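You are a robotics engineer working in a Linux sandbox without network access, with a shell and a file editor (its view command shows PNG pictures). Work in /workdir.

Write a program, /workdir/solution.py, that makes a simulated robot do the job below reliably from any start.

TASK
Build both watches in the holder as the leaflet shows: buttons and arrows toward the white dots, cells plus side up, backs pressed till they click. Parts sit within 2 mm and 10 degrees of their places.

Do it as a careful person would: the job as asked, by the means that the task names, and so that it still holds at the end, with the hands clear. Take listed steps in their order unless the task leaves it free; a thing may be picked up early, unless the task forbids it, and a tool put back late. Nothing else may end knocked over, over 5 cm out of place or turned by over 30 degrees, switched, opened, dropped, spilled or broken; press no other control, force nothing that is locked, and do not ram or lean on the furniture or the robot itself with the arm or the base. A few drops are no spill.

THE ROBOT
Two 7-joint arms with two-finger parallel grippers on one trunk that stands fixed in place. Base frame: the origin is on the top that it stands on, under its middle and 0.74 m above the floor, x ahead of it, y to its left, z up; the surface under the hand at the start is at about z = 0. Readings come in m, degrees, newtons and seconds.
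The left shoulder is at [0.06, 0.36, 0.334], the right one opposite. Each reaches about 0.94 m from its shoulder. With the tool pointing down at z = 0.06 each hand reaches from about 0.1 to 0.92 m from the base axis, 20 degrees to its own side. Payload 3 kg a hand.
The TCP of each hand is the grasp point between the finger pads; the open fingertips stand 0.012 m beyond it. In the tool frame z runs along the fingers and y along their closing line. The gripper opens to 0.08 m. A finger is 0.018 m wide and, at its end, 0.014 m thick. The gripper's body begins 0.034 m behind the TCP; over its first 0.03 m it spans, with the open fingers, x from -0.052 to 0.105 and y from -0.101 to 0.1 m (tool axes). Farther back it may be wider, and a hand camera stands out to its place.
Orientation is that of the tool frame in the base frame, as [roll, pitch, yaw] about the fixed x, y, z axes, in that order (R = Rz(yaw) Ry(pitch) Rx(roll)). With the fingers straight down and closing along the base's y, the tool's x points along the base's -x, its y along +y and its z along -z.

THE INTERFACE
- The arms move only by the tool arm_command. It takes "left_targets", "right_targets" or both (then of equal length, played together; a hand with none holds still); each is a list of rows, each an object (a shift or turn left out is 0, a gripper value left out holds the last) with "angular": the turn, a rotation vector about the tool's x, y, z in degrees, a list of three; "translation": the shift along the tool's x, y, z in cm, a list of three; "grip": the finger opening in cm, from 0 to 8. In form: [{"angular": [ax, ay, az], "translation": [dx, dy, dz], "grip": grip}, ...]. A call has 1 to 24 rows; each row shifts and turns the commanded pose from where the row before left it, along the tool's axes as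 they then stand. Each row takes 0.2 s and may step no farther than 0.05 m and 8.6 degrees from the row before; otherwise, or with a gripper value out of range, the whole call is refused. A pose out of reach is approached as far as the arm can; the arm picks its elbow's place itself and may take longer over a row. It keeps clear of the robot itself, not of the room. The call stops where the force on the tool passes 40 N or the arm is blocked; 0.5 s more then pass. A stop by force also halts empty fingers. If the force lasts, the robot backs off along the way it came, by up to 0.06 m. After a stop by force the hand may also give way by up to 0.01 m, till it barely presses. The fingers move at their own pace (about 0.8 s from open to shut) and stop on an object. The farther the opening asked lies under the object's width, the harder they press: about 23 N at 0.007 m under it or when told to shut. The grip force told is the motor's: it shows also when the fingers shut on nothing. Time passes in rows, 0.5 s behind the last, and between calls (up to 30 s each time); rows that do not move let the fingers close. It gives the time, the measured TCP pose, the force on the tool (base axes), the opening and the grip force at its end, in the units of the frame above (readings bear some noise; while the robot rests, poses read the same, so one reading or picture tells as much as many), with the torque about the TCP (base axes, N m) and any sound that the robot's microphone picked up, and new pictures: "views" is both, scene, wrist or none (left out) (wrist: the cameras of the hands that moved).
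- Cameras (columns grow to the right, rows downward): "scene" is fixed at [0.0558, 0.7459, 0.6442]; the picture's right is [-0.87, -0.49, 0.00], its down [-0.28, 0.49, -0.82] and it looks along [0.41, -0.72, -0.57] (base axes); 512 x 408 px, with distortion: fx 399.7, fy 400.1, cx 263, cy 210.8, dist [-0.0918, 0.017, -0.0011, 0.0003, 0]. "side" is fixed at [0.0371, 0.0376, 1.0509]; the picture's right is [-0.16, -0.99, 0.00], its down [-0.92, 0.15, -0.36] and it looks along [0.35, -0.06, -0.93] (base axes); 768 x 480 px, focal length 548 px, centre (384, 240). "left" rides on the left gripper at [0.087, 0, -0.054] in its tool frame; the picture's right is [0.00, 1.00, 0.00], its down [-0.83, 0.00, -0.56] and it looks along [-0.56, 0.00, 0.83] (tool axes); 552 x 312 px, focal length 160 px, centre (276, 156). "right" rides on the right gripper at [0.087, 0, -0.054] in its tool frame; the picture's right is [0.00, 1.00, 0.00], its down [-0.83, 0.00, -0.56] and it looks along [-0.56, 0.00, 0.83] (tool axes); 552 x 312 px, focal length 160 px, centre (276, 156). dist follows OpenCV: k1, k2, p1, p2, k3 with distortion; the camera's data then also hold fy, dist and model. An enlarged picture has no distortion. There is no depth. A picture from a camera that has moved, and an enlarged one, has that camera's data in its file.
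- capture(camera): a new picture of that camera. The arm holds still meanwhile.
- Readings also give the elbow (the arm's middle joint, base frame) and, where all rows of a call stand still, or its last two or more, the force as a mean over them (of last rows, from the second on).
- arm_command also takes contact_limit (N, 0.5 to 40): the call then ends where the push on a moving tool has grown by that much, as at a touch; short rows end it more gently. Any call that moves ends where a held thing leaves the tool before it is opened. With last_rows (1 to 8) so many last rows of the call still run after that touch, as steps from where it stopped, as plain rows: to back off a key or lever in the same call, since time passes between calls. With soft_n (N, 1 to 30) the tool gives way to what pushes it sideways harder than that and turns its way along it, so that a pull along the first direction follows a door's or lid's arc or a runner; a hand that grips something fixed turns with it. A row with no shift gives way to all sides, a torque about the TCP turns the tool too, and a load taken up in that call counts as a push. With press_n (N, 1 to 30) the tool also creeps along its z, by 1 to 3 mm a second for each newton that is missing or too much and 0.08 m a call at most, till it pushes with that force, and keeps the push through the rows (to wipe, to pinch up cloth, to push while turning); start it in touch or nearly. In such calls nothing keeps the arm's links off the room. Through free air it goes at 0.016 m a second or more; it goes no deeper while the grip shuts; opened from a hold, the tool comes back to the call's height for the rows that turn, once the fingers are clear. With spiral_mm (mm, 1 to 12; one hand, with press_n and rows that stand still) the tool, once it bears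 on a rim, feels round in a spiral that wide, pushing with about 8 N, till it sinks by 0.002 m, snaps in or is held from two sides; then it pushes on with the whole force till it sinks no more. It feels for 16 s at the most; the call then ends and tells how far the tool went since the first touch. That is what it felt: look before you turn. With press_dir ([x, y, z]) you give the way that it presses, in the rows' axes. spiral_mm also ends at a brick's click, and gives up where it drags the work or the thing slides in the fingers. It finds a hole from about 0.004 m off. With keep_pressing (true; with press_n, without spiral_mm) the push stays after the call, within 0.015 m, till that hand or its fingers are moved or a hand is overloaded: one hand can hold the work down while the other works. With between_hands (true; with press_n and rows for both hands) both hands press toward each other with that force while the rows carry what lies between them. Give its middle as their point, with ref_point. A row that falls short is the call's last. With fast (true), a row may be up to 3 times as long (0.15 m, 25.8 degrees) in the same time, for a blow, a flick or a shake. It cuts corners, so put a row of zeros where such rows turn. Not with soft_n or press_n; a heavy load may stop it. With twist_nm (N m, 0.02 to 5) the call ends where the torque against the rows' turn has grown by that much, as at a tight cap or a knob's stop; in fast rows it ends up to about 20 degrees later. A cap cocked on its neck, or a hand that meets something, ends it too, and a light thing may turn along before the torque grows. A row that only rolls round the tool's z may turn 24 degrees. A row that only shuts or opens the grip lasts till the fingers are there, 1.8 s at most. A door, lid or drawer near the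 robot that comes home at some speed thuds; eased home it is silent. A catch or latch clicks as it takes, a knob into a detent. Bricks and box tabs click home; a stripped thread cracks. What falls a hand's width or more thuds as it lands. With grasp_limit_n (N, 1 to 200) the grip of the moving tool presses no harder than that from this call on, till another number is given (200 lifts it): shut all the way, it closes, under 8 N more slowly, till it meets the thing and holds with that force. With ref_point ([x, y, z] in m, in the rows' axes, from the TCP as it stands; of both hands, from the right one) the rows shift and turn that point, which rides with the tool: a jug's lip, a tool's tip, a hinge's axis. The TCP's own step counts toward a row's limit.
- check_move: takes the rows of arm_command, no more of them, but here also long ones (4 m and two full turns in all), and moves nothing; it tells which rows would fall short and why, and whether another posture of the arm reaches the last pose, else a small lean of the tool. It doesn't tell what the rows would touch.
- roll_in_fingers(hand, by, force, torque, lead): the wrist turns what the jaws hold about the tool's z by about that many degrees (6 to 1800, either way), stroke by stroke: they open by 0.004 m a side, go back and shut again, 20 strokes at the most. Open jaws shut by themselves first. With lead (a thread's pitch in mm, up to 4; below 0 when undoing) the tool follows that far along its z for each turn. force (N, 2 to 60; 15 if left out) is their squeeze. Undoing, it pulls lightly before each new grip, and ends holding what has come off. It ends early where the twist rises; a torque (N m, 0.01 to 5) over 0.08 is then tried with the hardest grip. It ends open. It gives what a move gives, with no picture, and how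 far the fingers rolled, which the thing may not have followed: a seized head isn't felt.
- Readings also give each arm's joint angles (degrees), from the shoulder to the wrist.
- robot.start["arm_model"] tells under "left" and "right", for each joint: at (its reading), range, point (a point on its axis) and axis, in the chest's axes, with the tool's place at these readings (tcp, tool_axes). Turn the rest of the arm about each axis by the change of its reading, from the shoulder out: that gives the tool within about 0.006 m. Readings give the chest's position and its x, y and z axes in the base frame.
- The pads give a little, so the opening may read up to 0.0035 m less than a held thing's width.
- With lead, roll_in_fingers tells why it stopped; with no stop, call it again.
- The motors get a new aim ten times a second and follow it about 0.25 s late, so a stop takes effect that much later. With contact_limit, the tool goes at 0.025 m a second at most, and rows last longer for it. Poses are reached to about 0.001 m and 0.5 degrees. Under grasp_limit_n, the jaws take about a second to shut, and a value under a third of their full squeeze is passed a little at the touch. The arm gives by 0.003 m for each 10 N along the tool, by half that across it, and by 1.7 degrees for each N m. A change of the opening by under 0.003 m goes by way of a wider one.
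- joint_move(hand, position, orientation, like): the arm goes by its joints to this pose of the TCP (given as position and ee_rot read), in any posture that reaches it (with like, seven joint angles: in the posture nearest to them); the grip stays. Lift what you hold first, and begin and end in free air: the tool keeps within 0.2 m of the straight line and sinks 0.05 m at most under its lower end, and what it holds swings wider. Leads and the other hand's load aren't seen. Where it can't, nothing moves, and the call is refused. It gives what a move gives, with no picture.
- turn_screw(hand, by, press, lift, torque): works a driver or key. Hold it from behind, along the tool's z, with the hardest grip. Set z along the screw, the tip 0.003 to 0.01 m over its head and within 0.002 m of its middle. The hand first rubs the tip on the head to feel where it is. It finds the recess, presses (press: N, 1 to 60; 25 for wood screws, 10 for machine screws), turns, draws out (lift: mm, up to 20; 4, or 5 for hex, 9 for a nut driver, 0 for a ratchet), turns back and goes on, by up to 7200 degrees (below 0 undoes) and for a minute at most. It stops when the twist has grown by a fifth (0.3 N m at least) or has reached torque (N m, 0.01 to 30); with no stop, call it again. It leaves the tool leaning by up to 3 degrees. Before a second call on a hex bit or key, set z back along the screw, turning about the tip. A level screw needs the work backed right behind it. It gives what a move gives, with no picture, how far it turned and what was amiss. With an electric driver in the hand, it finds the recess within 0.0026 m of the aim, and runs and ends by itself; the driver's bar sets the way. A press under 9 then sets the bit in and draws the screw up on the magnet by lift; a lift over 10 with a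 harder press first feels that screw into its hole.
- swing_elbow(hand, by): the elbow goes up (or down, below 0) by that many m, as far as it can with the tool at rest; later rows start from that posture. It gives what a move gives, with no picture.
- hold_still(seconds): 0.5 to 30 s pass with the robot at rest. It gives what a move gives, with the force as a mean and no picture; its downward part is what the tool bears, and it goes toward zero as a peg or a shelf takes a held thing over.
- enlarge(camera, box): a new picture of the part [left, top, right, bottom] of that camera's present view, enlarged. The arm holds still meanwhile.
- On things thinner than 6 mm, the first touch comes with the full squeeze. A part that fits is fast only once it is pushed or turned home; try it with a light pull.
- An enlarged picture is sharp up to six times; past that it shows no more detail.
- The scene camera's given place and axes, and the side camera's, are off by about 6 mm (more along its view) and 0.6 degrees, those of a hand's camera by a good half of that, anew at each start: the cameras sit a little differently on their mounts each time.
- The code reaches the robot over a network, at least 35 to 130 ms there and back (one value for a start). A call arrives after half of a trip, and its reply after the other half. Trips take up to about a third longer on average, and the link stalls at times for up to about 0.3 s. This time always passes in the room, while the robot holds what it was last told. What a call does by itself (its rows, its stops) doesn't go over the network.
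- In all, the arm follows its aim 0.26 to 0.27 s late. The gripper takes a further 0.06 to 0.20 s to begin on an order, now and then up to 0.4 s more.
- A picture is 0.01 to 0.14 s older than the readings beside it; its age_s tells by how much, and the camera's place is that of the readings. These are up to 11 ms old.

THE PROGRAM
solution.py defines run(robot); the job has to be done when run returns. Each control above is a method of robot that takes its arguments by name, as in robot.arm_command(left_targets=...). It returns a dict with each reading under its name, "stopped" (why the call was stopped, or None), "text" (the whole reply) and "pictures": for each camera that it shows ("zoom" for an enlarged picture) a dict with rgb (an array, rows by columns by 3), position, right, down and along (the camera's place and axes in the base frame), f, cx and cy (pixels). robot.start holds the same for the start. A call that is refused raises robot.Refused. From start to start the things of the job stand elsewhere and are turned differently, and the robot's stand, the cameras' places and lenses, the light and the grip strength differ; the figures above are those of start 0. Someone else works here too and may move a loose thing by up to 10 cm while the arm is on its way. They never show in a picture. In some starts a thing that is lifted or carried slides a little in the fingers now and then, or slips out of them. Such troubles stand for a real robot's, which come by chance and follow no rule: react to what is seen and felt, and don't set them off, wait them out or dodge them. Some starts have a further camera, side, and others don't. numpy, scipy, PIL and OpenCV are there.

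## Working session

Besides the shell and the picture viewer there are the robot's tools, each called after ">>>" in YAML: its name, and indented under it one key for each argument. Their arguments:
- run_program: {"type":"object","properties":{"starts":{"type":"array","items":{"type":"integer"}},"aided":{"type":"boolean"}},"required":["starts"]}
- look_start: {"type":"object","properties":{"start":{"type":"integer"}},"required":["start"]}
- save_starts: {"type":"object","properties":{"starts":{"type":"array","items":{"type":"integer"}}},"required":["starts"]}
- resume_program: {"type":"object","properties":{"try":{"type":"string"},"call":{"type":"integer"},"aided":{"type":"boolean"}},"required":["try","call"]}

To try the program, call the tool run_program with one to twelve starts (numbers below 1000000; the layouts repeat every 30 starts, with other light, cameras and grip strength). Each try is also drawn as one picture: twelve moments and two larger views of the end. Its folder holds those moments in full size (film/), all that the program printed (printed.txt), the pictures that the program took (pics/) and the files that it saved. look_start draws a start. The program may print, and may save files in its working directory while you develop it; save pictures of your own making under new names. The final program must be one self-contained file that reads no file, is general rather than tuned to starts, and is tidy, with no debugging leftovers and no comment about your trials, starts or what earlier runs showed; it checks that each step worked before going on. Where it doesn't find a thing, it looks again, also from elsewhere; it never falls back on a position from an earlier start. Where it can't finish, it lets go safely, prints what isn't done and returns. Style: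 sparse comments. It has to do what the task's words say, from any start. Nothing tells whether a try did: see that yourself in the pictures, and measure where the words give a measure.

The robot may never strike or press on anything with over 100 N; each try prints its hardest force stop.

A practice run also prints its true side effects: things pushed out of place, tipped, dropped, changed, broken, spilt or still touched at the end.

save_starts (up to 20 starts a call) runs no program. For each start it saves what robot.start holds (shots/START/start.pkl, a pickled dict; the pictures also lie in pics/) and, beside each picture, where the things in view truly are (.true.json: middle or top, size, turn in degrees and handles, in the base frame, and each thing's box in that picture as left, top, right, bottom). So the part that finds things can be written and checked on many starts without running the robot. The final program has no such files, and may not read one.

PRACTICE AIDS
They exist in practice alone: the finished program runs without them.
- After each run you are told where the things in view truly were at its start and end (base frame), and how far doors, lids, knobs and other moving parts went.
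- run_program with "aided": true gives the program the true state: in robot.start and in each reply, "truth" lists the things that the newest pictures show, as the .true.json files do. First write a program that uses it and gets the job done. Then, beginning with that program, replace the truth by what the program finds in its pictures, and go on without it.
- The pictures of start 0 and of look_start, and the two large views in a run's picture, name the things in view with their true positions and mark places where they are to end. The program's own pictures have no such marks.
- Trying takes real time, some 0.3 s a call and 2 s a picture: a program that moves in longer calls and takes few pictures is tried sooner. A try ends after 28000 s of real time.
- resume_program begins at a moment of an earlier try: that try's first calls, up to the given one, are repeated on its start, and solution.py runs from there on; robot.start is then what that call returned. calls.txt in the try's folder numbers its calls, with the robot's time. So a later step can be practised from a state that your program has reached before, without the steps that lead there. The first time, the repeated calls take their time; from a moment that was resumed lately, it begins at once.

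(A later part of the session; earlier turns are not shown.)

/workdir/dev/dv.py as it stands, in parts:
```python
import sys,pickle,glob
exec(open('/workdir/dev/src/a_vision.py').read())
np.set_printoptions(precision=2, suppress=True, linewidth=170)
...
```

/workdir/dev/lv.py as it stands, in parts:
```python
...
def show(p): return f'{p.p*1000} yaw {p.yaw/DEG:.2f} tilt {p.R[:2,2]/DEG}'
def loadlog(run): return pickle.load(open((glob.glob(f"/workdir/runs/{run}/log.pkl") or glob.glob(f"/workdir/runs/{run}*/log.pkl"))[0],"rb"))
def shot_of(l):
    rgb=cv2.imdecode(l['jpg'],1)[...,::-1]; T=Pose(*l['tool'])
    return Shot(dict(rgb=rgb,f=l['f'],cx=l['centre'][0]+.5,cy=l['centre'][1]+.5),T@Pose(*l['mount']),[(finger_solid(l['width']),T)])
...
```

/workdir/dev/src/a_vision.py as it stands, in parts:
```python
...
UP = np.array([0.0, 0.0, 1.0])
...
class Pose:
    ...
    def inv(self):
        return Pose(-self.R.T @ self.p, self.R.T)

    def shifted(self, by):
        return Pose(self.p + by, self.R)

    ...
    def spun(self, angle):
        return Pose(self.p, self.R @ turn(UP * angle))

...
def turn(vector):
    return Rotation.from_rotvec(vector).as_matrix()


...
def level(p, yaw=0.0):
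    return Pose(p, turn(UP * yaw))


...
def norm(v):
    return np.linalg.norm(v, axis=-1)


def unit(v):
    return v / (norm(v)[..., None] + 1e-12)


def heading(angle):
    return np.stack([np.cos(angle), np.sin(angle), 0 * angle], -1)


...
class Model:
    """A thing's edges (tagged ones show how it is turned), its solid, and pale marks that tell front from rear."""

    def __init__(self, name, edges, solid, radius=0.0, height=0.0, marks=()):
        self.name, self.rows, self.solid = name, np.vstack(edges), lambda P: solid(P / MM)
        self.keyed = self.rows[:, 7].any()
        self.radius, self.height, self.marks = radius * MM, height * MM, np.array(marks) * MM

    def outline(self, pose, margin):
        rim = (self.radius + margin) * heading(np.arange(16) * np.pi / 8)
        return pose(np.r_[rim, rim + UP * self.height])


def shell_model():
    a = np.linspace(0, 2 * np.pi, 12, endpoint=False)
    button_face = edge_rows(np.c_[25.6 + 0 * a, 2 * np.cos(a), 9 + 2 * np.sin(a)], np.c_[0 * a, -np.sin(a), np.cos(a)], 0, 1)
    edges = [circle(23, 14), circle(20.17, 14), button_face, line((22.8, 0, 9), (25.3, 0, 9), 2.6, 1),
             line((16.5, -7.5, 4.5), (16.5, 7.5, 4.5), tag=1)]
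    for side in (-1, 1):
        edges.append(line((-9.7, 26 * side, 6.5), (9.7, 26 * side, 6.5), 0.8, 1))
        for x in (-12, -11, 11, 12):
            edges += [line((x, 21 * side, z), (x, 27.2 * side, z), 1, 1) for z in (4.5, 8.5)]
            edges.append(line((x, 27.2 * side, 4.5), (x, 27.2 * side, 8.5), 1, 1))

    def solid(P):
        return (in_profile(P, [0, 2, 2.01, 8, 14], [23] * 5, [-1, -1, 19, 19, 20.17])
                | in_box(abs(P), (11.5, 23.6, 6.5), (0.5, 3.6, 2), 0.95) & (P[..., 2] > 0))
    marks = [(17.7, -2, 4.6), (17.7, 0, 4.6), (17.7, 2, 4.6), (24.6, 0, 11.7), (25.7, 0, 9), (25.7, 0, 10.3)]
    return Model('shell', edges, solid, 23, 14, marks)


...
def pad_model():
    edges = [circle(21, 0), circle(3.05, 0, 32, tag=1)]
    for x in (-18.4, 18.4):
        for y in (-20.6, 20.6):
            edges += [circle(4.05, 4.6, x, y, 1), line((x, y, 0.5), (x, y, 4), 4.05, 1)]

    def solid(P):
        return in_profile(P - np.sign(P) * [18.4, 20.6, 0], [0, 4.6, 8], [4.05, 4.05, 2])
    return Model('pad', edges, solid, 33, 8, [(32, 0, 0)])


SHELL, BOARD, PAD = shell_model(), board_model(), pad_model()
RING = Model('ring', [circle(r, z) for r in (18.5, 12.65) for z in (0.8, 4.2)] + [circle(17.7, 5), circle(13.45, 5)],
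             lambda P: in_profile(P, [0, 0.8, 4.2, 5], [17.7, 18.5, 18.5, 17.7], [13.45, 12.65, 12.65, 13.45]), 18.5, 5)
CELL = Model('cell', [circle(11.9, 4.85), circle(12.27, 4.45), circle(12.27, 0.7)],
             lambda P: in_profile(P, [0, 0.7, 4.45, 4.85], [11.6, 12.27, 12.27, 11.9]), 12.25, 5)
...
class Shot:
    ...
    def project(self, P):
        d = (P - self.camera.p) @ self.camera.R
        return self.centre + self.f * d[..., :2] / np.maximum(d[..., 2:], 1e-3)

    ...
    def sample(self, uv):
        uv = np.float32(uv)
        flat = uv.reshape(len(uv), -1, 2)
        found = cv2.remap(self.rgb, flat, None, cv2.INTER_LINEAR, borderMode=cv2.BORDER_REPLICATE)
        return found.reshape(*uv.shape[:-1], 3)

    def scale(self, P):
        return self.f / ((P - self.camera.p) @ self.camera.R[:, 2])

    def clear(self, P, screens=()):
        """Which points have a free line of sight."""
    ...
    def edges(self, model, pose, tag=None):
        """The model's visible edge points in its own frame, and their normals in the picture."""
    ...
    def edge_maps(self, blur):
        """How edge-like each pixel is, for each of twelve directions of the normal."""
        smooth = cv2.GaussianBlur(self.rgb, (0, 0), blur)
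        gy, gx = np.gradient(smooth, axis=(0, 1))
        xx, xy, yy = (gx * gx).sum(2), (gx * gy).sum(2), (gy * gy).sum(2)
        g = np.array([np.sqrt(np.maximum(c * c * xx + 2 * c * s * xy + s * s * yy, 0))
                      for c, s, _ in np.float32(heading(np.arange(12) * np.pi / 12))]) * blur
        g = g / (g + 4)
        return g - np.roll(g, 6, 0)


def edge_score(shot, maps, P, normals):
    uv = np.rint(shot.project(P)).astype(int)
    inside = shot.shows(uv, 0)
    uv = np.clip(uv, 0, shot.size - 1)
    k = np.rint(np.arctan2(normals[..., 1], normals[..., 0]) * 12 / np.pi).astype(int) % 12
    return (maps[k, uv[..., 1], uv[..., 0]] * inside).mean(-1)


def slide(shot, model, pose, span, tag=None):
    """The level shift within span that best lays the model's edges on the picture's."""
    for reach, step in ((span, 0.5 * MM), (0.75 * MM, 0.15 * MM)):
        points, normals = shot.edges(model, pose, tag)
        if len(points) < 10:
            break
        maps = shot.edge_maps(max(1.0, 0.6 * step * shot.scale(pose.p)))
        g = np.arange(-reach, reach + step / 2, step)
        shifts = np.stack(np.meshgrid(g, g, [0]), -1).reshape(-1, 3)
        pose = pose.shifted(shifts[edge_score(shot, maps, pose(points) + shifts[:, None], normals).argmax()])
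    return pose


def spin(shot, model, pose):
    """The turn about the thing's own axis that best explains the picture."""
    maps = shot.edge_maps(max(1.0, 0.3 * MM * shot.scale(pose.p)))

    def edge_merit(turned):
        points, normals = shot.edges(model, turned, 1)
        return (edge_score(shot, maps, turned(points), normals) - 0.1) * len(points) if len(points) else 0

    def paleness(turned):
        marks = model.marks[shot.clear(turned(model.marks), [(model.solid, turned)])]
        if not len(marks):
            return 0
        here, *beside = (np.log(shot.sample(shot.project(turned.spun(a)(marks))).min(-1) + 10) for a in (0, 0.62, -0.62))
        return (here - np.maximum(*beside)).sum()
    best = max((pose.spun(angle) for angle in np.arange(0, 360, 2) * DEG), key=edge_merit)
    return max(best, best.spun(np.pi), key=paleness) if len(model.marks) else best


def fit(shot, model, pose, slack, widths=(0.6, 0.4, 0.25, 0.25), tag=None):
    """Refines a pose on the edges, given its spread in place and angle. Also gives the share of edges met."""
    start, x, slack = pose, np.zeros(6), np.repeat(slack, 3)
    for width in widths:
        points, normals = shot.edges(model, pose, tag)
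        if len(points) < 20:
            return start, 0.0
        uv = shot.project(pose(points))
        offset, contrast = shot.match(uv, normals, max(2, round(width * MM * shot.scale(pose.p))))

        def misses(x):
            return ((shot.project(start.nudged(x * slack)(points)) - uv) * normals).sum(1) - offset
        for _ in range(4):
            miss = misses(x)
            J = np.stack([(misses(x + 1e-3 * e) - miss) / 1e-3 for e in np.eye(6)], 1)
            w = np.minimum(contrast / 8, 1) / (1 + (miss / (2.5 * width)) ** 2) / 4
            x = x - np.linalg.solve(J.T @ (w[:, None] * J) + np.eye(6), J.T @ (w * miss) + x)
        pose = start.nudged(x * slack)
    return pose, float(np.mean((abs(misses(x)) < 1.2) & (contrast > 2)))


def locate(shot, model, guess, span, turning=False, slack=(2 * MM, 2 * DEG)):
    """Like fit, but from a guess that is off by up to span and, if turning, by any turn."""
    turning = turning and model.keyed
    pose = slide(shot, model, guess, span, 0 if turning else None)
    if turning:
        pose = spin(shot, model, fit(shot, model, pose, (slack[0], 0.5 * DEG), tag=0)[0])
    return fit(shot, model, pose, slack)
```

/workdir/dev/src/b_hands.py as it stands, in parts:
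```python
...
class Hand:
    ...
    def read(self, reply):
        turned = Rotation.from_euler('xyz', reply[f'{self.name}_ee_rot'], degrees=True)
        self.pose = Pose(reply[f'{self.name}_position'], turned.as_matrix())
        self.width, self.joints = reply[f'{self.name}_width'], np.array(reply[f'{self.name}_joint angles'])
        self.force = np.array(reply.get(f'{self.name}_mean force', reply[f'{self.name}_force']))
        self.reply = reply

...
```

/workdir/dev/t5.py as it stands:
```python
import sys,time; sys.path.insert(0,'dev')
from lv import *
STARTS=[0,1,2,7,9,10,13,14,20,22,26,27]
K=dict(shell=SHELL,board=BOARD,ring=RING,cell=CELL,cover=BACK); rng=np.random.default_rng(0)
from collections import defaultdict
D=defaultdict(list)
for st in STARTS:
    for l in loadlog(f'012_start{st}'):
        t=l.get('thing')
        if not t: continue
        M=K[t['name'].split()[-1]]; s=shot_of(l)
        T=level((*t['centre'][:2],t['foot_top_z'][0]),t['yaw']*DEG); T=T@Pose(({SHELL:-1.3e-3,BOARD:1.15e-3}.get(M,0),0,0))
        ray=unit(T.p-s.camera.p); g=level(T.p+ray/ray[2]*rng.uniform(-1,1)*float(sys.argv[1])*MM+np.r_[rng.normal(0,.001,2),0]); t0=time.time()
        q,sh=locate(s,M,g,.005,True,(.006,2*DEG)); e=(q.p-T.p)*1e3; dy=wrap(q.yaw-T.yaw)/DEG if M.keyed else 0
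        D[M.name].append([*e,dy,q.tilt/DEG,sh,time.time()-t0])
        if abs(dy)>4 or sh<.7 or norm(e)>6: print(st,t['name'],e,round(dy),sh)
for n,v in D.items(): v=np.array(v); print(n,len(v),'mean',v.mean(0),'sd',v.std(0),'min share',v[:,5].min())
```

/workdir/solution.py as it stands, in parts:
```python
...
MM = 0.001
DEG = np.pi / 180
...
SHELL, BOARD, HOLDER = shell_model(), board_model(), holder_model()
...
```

```bash
cd /workdir && cat > dev/t6.py <<'E'
import sys,time; sys.path.insert(0,'dev')
from lv import *
V=[]
for st in [0,1,2,7,9,10,13,14,20,22,26,27]:
    for l in loadlog(f'012_start{st}'):
        t=l.get('thing')
        if t and 'shell' in t['name']:
            T=level((*t['centre'][:2],t['foot_top_z'][0]),t['yaw']*DEG)@Pose((-1.3e-3,0,0)); V.append((st,shot_of(l),T))
L=loadlog('009')
for i in (2,3,4,5,9,14): V.append((f'n{i}',shot_of(L[i]),Pose(*L[i]['fits'][-1][2])))
K=np.array([(18.2,-2,4.6),(18.3,0,4.6),(18.2,2,4.6)])*MM
B=np.array([(24.6,0,11.7),(25.7,0,9),(25.7,0,10.3),(23.8,0,11.7)])*MM
for st,s,T in V:
    q,sh=locate(s,SHELL,T,.004,False,(.006,2*DEG)); maps=s.edge_maps(max(1.0,0.3*MM*s.scale(q.p))); out=[]
    for p in (q,q.spun(np.pi)):
        P,n=s.edges(SHELL,p,1); em=(edge_score(s,maps,p(P),n)-.1)*len(P)
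        m=K[s.clear(p(K),[(SHELL.solid,p)])]; kv=[]
        if len(m):
            here,*b=(np.log(s.sample(s.project(p.spun(a)(m))).min(-1)+10) for a in (0,.7,-.7)); kv=here-np.maximum(*b)
        m=B[s.clear(p(B),[(SHELL.solid,p)])]; bv=[]
        if len(m):
            here,*b=(np.log(s.sample(s.project(p.spun(a)(m)))+10) for a in (0,.35,-.35)); bv=np.minimum(*[norm(here-x) for x in b])
        out.append((em,np.array(kv),np.array(bv)))
    print(st,f'{out[0][0]-out[1][0]:.1f}','key',out[0][1].round(1),out[1][1].round(1),'btn',out[0][2].round(1),out[1][2].round(1))
E
python dev/t6.py
```

```text
0 3.9 key [1.5 1.7 1.8] [-0.8 -0.4 -0.4] btn [2.  0.6 0.2 2. ] [0.  0.  0.  0.2]
0 5.7 key [ 0.1  0.3 -0. ] [-0.  -0.1  0.4] btn [1.9 0.1 0.1 2. ] [0.1 0.  0.  0.3]
1 4.2 key [] [-0.4 -0.6 -0.4] btn [2.5 0.7 0.7 2.4] [0.1 0.1 0. ]
1 1.2 key [2.  0.8 1.5] [-0.9 -0.8 -1.3] btn [1.3 0.3 0.1 1.3] [0.1 0.1 0.  0.2]
2 -2.5 key [] [-0.1 -0.7 -0.1] btn [0.9 0.1 0.1 1.2] [0.2 0.4 0.1]
2 6.9 key [-0.9 -1.3 -1.3] [ 0.4 -0.1  0.4] btn [1.9 0.3 0.1 2.2] [0.1 0.1 0.1 0.3]
7 6.6 key [2.3 2.2 2.2] [] btn [0.3 0.3] [0.1 0.2 0.2 0.1]
9 -2.8 key [] [-0.4 -0.6 -0.7] btn [1.2 0.3 0.1 1.3] [0.1 0.4 0.1]
9 0.9 key [] [-0.2  0.2  0.1] btn [0.9 0.1 0.2 1. ] [0.2 0.1 0.1 0.2]
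10 3.4 key [1.9 1.9 1.9] [] btn [1.1 0.9 0.9 0.4] [0.1 0.1 0.2 0.1]
10 -0.0 key [1.7 1.7 1.5] [] btn [1.  1.  0.6 0.5] [0.1 0.  0.  0.1]
13 3.9 key [] [-0.1 -0.  -0.7] btn [2.4 0.4 0.7 1.8] [0.1 0.1 0.1]
13 4.2 key [1.5 1.8 1.9] [] btn [1.3 0.8 0.4 0.1] [0.1 0.7 0.2 0.1]
14 -0.7 key [1.9 2.1 2. ] [-0.2 -0.7] btn [1.3 1.5 0.3 0.8] [0.3 0.1 0.  0.1]
14 7.2 key [-0.2 -0.6] [ 0.4 -0.5  0.3] btn [1.4 0.3 0.1 1.4] [0.  0.  0.  0.2]
20 4.8 key [1.4 1.5 1.6] [-0.5 -0.3 -0.4] btn [2.  1.3 1.  1.9] [0.  0.1 0.  0.1]
20 -0.2 key [-0.3 -0.2] [ 0.2 -0.3  0.1] btn [1.2 0.1 0.1 1.3] [0.3 0.3 0.2 0.3]
22 2.8 key [1.6 1.7 1.7] [] btn [0.7 0.6 0.4] [0.1 0.4 0.4 0.1]
22 5.2 key [1.  0.5 0.5] [-0.8 -0.5] btn [1.3 0.  0.1 1. ] [0.3 0.3 0.3 0.4]
26 -1.3 key [1.9 1.4 1.4] [] btn [0.4 0.4 0.3 0.5] [0.6 0.1 0.1 0.3]
26 5.1 key [0.8 1.3 1.6] [ 0.4 -0.1 -0.5] btn [2.6 2.6 1.1 1.9] [0.1 0.  0.  0. ]
27 -3.4 key [] [-0.4 -0.3 -0.4] btn [1.2 0.1 0.3 1.1] [0.1 0.1]
27 2.0 key [1.6 1.4 1.2] [-0.8 -0.9 -0.7] btn [2.7 2.2 1.5 1.6] [0.  0.  0.1 0.1]
n2 0.3 key [] [ 0.   0.  -0.2] btn [1.  1.6 1.3 0.8] []
n3 -0.6 key [] [0.2 0.1 0.1] btn [0.8 1.3 1.3 0.7] []
n4 0.7 key [] [ 0. -0. -0.] btn [0.7 0.8 0.8 0.9] []
n5 2.7 key [] [-0.2 -0.1 -0. ] btn [0.7 0.6 0.6 0.7] []
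n9 0.2 key [] [-0.1 -0.1 -0.3] btn [1.1 1.4 1.5 1.3] []
n14 4.4 key [0.4 0.4 0.5] [-0.7 -1.2 -1.2] btn [1.1 1.7 1.4 0.6] [0.1 0.1 0.1 0.4]
```

```bash
cd /workdir && python - <<'E'
s=open('dev/t6.py').read()
a=s.index('K=np.array')
s=s[:a]+'''K=np.array([(18.2,-2,4.6),(18.2,2,4.6),(18.3,0,4.6),(24.6,0,11.7),(23.8,0,11.7),(25.2,0,11.7),(25.7,0,10)])*MM
R=[]
for st,s,T in V:
    q,sh=locate(s,SHELL,T,.004,False,(.006,2*DEG)); out=[]
    for p in (q,q.spun(np.pi)):
        m=K[s.clear(p(K),[(SHELL.solid,p)])]; o=[0,0,0]
        if len(m):
            o=[]
            for ang in (.55,.65,.75):
                here,*b=(np.log(s.sample(s.project(p.spun(a)(m)))+10) for a in (0,ang,-ang)); o.append((np.minimum(*[norm(here-x) for x in b])-.4).sum())
        out.append(np.array(o))
    R.append(out[0]-out[1])
print(np.array(R).T.round(1))
'''
open('dev/t6.py','w').write(s)
E
python dev/t6.py
```

```text
[[ 7.   5.   7.4  2.5  1.6  6.9  3.8  2.   2.7  4.8  4.6  6.2  5.4  3.2  2.3  9.4  3.4  3.4  2.8  2.5  7.1  1.9  7.6  4.1  2.9  1.5  0.3  3.   0.7]
 [ 9.5  5.2  6.6  6.3  1.5  8.2  7.1  1.6  2.7  8.1  7.9  5.5  6.1  7.6  1.8 11.   3.5  6.5  2.1  5.8  8.2  1.4  8.6  4.   3.4  1.7  0.5  2.4 -1.3]
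 [ 8.2  5.4  6.5  5.8  1.2  7.5  6.8  2.   2.6  8.3  8.2  5.2  5.8  7.5  2.  10.5  4.   5.7  1.   3.8  8.6  1.8  7.8  4.   3.7  1.5  0.8  2.6 -2. ]]
```

```bash
cd /workdir && python - <<'E'
s=open('dev/src/a_vision.py').read()
s=s.replace('''its solid, and pale marks that tell front from rear."""''','''its solid, and marks that tell front from rear."""''')
s=s.replace("self.radius, self.height, self.marks = radius * MM, height * MM, np.array(marks) * MM","self.radius, self.height, self.marks = radius * MM, height * MM, np.array(marks)")
s=s.replace("    marks = [(17.7, -2, 4.6), (17.7, 0, 4.6), (17.7, 2, 4.6), (24.6, 0, 11.7), (25.7, 0, 9), (25.7, 0, 10.3)]\n",
"    marks = [(18.3, a, 4.6, 40) for a in (-6, 0, 6)] + [(r, 0, 11.7, 20) for r in (23.8, 24.5, 25.2)] + [(25.7, 0, 10, 20)]\n")
s=s.replace("33, 8, [(32, 0, 0)])","33, 8, [(32, 0, 0, 15)])")
a=s.index('def slide('); b=s.index('def fit(')
s=s[:a]+'''def slide(shot, model, pose, span, tag=None):
    """The shift within span, level and along the line of sight, that best lays the model's edges on the picture's."""
    for reach, step in ((span, MM), (1.2 * MM, 0.3 * MM)):
        points, normals = shot.edges(model, pose, tag)
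        if len(points) < 10:
            break
        maps = shot.edge_maps(max(1.0, 0.6 * step * shot.scale(pose.p)))
        g, sight = np.arange(-reach, reach + step / 2, step), pose.p - shot.camera.p
        shifts = np.stack(np.meshgrid(g, g, [0]), -1).reshape(-1, 3)
        shifts = np.vstack([shifts + depth * unit(sight) for depth in np.linspace(-1.5, 1.5, 2 * (len(g) // 6) + 3) * reach])
        every = slice(None, None, len(points) // 150 + 1)
        score = edge_score(shot, maps, pose(points[every]) + shifts[:, None], normals[every])
        pose = pose.shifted(shifts[score.argmax()])
    return pose


def mark_merit(shot, model, pose):
    """How much the marks (radius, angle, height, angle to plain ground) stand out from what is beside them."""
    r, angle, z, gap = model.marks.T
    here, *beside = (pose(MM * (r[:, None] * heading((angle + k * gap) * DEG) + z[:, None] * UP)) for k in (0, 1, -1))
    colour, *others = (np.log(shot.sample(shot.project(P)) + 10) for P in (here, *beside))
    return (norm(colour - others).min(0) - 0.4) @ shot.clear(here, [(model.solid, pose)])


def spin(shot, model, pose):
    """The turn about the thing's own axis that best explains the picture."""
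    maps = shot.edge_maps(max(1.0, 0.3 * MM * shot.scale(pose.p)))

    def edge_merit(turned):
        points, normals = shot.edges(model, turned, 1)
        return (edge_score(shot, maps, turned(points), normals) - 0.1) * len(points) if len(points) else 0
    best = max((pose.spun(angle) for angle in np.arange(0, 360, 3) * DEG), key=edge_merit)
    if len(model.marks):
        best = max(best, best.spun(np.pi), key=lambda turned: mark_merit(shot, model, turned))
    return best


'''+s[b:]
s=s.replace('''        pose = spin(shot, model, fit(shot, model, pose, (slack[0], 0.5 * DEG), tag=0)[0])
''','''        pose = spin(shot, model, fit(shot, model, pose, (slack[0], 0.5 * DEG), tag=0)[0])
        pose = fit(shot, model, pose, slack, (1.0, 0.6))[0]
''')
open('dev/src/a_vision.py','w').write(s)
E
sed -i 's/g,.005,True/g,.008,True/; s/or sh<.7 or norm(e)>6/or sh<.6 or norm(e)>13/' dev/t5.py; python dev/t5.py 14
```

```text
0 coin cell [  1.19  -1.77 -13.66] 0 0.8916666666666667
1 steel back cover [  2.56   1.53 -13.18] 0 0.7261146496815286
1 steel back cover [ -3.41   2.09 -15.36] 0 0.7197452229299363
1 coin cell [ -3.05   5.51 -17.77] 0 0.7833333333333333
2 coin cell [ -1.82  -1.42 -14.67] 0 0.8833333333333333
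7 coin cell [ 1.16 -0.74 19.77] 0 0.4152542372881356
9 teal watch shell [ 12.65   6.17 -24.51] 1 0.6270627062706271
9 coin cell [ -0.72  -1.58 -13.91] 0 1.0
10 coin cell [ 0.68 -1.16 18.74] 0 0.36666666666666664
14 coin cell [ -1.75   0.09 -13.87] 0 1.0
20 coin cell [-0.45  0.48 20.72] 0 0.4144144144144144
22 orange watch shell [-1.16  0.15 -0.29] -180 0.8729641693811075
26 coin cell [ -3.77   2.07 -16.12] 0 0.8833333333333333
board 24 mean [-0.07 -0.05  1.14  0.31  0.41  0.99  0.46] sd [0.77 0.74 1.35 1.86 0.16 0.02 0.15] min share 0.9310344827586207
ring 24 mean [-0.05 -0.2   2.52  0.    0.67  0.77  0.23] sd [0.95 0.87 1.37 0.   0.35 0.1  0.08] min share 0.6121794871794872
cell 24 mean [-0.54 -0.08 -4.01  0.    0.57  0.78  0.19] sd [ 1.32  1.63 10.5   0.    0.38  0.17  0.07] min share 0.36666666666666664
shell 23 mean [ 0.62  0.34 -1.56 -7.65  0.62  0.9   0.99] sd [ 2.8   1.39  4.93 36.75  0.78  0.07  0.33] min share 0.6270627062706271
back 24 mean [ 0.22 -0.1  -1.96  0.    0.3   0.93  0.16] sd [1.43 0.95 4.96 0.   0.22 0.09 0.05] min share 0.7197452229299363
```

```bash
cd /workdir && python - <<'E'
s=open('dev/src/a_vision.py').read()
a=s.index('def slide('); b=s.index('def mark_merit(')
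s=s[:a]+'''def slide(shot, model, pose, span, depth, tag=None):
    """The shift, within span on the level and depth along the line of sight, that best lays edges on edges."""
    sight = pose.p - shot.camera.p
    for reach, step in ((span, MM), (1.2 * MM, 0.3 * MM)):
        points, normals = shot.edges(model, pose, tag)
        if len(points) < 10:
            return pose
        maps = shot.edge_maps(max(1.0, 0.6 * step * shot.scale(pose.p)))
        g = np.arange(-reach, reach + step / 2, step)
        shifts = np.stack(np.meshgrid(g, g, [0]), -1).reshape(-1, 1, 3)
        n = round(depth * model.radius / norm(sight) / step * 1.5)
        depths = np.arange(-n, n + 1)[:, None] / max(n, 1) * depth * unit(sight)
        every = slice(None, None, len(points) // 150 + 1)
        score = edge_score(shot, maps, pose(points[every]) + (shifts + depths)[:, :, None], normals[every])
        i, k = np.unravel_index(score.argmax(), score.shape)
        pose = pose.shifted(shifts[i, 0])
    return pose.shifted(depths[k])


'''+s[b:]
s=s.replace('''        g = g / (g + 4)
        return g - np.roll(g, 6, 0)''','''        strength = g.max(0)
        crest = strength / (cv2.dilate(strength, np.ones((2 * round(2 * blur) + 1,) * 2)) + 0.1)
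        g = g / (g + 4)
        return (g - np.roll(g, 6, 0)) * crest''')
a=s.index('    def edge_merit('); b=s.index('def fit(')
s=s[:a]+'''    def merit(turned):
        points, normals = shot.edges(model, turned, 1)
        return (edge_score(shot, maps, turned(points), normals) - 0.07) * len(points) if len(points) else 0
    return max((pose.spun(angle) for angle in np.arange(0, 360, 3) * DEG), key=merit)


'''+s[b:]
a=s.index('def locate(')
s=s[:a]+'''def locate(shot, model, guess, span, depth=0.0, turning=False, slack=(2 * MM, 2 * DEG)):
    """Like fit, but from a guess that is off by up to span and depth and, if turning, by any turn."""
    turning = turning and model.keyed
    pose = slide(shot, model, guess, span, depth, 0 if turning else None)
    if turning:
        pose = spin(shot, model, fit(shot, model, pose, (slack[0], 0.5 * DEG), tag=0)[0])
        pose = fit(shot, model, pose, slack, (1.0, 0.6))[0]
        if len(model.marks):
            pose = max(pose, pose.spun(np.pi), key=lambda turned: mark_merit(shot, model, turned))
    return fit(shot, model, pose, slack)
'''
open('dev/src/a_vision.py','w').write(s)
E
sed -i 's/g,.008,True/g,.008,.016,True/' dev/t5.py; python dev/t5.py 14
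```

```text
0 coin cell [  1.17  -1.89 -14.31] 0 0.8916666666666667
2 coin cell [ -1.65  -1.27 -13.77] 0 0.875
9 coin cell [ -0.45  -4.09 -12.6 ] 0 0.8833333333333333
26 coin cell [ -3.89   2.22 -16.99] 0 0.8416666666666667
board 24 mean [-0.05 -0.06  1.08  0.38  0.44  0.99  0.42] sd [0.78 0.75 1.28 2.11 0.18 0.01 0.11] min share 0.9568965517241379
ring 24 mean [-0.03 -0.1   2.57  0.    0.59  0.77  0.19] sd [0.95 0.75 0.6  0.   0.23 0.1  0.07] min share 0.6089743589743589
cell 24 mean [ -0.88  -0.16 -10.44   0.     0.4    0.92   0.17] sd [1.45 1.75 2.56 0.   0.2  0.06 0.06] min share 0.8347107438016529
shell 23 mean [ 0.06  0.01 -0.53  0.14  0.47  0.91  0.96] sd [1.12 0.69 0.61 0.36 0.27 0.03 0.33] min share 0.8422712933753943
back 24 mean [ 0.15 -0.13  0.19  0.    0.23  0.97  0.18] sd [1.01 0.49 0.92 0.   0.11 0.04 0.07] min share 0.8860759493670886
```

```bash
cd /workdir && cat > dev/t7.py <<'E'
import sys,time; sys.path.insert(0,'dev')
from lv import *
L=loadlog('009')
for M,idx in ((RING,(18,19,20,21,25)),(CELL,(26,27,28,29,33))):
    for i in idx:
        s=shot_of(L[i]); g=Pose(*L[i]['fits'][-1][2])
        if i in (25,33):
            S=Pose(*L[i-3]['fits'][-1][2]); s.screens.append((SHELL.solid,S))
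            if i==33: s.screens.append((RING.solid,S@Pose((0,0,.006))))
        q,sh=locate(s,M,level(g.p+[.002,.001,-.003]),.005,.008); print(M.name,i,show(q),round(sh,2),'tool',Pose(*L[i]['tool']).inv()(q.p)*1e3)
E
python dev/t7.py; sed -i "s/ + \[circle(17.7, 5), circle(13.45, 5)\],/,/; s/\[circle(11.9, 4.85), circle(12.27, 4.45), circle(12.27, 0.7)\]/[circle(11.9, 4.85), circle(12.27, 0.7)]/" dev/src/a_vision.py; python dev/t7.py;  python dev/t5.py 14
```

```text
ring 18 [ 339.11 -150.73   12.9 ] yaw -0.00 tilt [-0.05 -0.03] 0.91 tool [ 1.22  0.28 51.9 ]
ring 19 [ 339.1  -150.92   12.47] yaw 0.00 tilt [ 0.05 -0.03] 0.88 tool [ 0.16  0.28 13.73]
ring 20 [ 338.67 -151.15   63.49] yaw -0.00 tilt [0.09 0.34] 0.92 tool [ 0.19 -0.05 13.61]
ring 21 [352.34 -24.52  82.02] yaw -0.00 tilt [0.06 0.26] 0.88 tool [ 0.12 -0.02 13.68]
ring 25 [351.23 -24.06  24.75] yaw -0.00 tilt [-0.08 -0.04] 0.91 tool [ 0.78 -0.04 65.26]
cell 26 [ 277.75 -150.79   12.53] yaw 0.00 tilt [ 0.18 -0.24] 0.87 tool [ 0.68  1.04 51.98]
cell 27 [ 277.79 -150.94   12.48] yaw -0.00 tilt [-0.04 -0.04] 0.96 tool [ 0.56  0.27 14.62]
cell 28 [ 278.36 -150.58   62.27] yaw 0.00 tilt [ 0.06 -0.07] 0.96 tool [ 0.6   0.13 14.63]
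cell 29 [351.49 -25.08  81.57] yaw 0.00 tilt [ 0.01 -0.07] 0.97 tool [ 0.47  0.12 14.74]
cell 33 [351.67 -23.91  23.72] yaw 0.00 tilt [-0.66  0.21] 0.77 tool [ 0.53  0.53 66.98]
ring 18 [ 339.21 -150.73   12.76] yaw -0.00 tilt [-0.14 -0.03] 0.96 tool [ 1.13  0.28 52.05]
ring 19 [ 339.13 -150.92   12.36] yaw -0.00 tilt [0.32 0.  ] 0.95 tool [ 0.13  0.28 13.84]
ring 20 [ 338.89 -151.14   63.21] yaw -0.00 tilt [0.22 0.28] 0.87 tool [-0.03 -0.03 13.89]
ring 21 [352.52 -24.52  81.8 ] yaw -0.00 tilt [0.16 0.21] 0.86 tool [-0.06 -0.01 13.9 ]
ring 25 [351.39 -24.05  24.46] yaw 0.00 tilt [ 0.21 -0.17] 0.88 tool [ 0.61 -0.03 65.54]
cell 26 [ 277.39 -150.79   13.01] yaw 0.00 tilt [ 0.52 -0.12] 0.89 tool [ 1.04  1.04 51.49]
cell 27 [ 277.77 -150.94   12.5 ] yaw -0.00 tilt [ 0.03 -0.03] 0.96 tool [ 0.59  0.27 14.6 ]
cell 28 [ 278.37 -150.58   62.25] yaw 0.00 tilt [ 0.07 -0.05] 0.98 tool [ 0.58  0.13 14.65]
cell 29 [351.51 -25.08  81.54] yaw 0.00 tilt [ 0.03 -0.06] 0.98 tool [ 0.45  0.13 14.76]
cell 33 [351.16 -23.92  24.46] yaw 0.00 tilt [-0.32  0.21] 0.96 tool [ 1.04  0.52 66.25]
26 coin cell [ -4.     2.32 -16.66] 0 0.7887323943661971
board 24 mean [-0.05 -0.06  1.08  0.38  0.44  0.99  0.5 ] sd [0.78 0.75 1.28 2.11 0.18 0.01 0.17] min share 0.9568965517241379
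ring 24 mean [ 0.02 -0.14  1.47  0.    0.84  0.96  0.2 ] sd [0.96 0.7  0.66 0.   0.26 0.05 0.08] min share 0.839572192513369
cell 24 mean [-0.54 -0.17 -6.49  0.    0.52  0.87  0.16] sd [1.28 1.29 3.16 0.   0.21 0.1  0.06] min share 0.7083333333333334
shell 23 mean [ 0.06  0.01 -0.53  0.14  0.47  0.91  0.89] sd [1.12 0.69 0.61 0.36 0.27 0.03 0.18] min share 0.8422712933753943
back 24 mean [ 0.15 -0.13  0.19  0.    0.23  0.97  0.16] sd [1.01 0.49 0.92 0.   0.11 0.04 0.03] min share 0.8860759493670886
```

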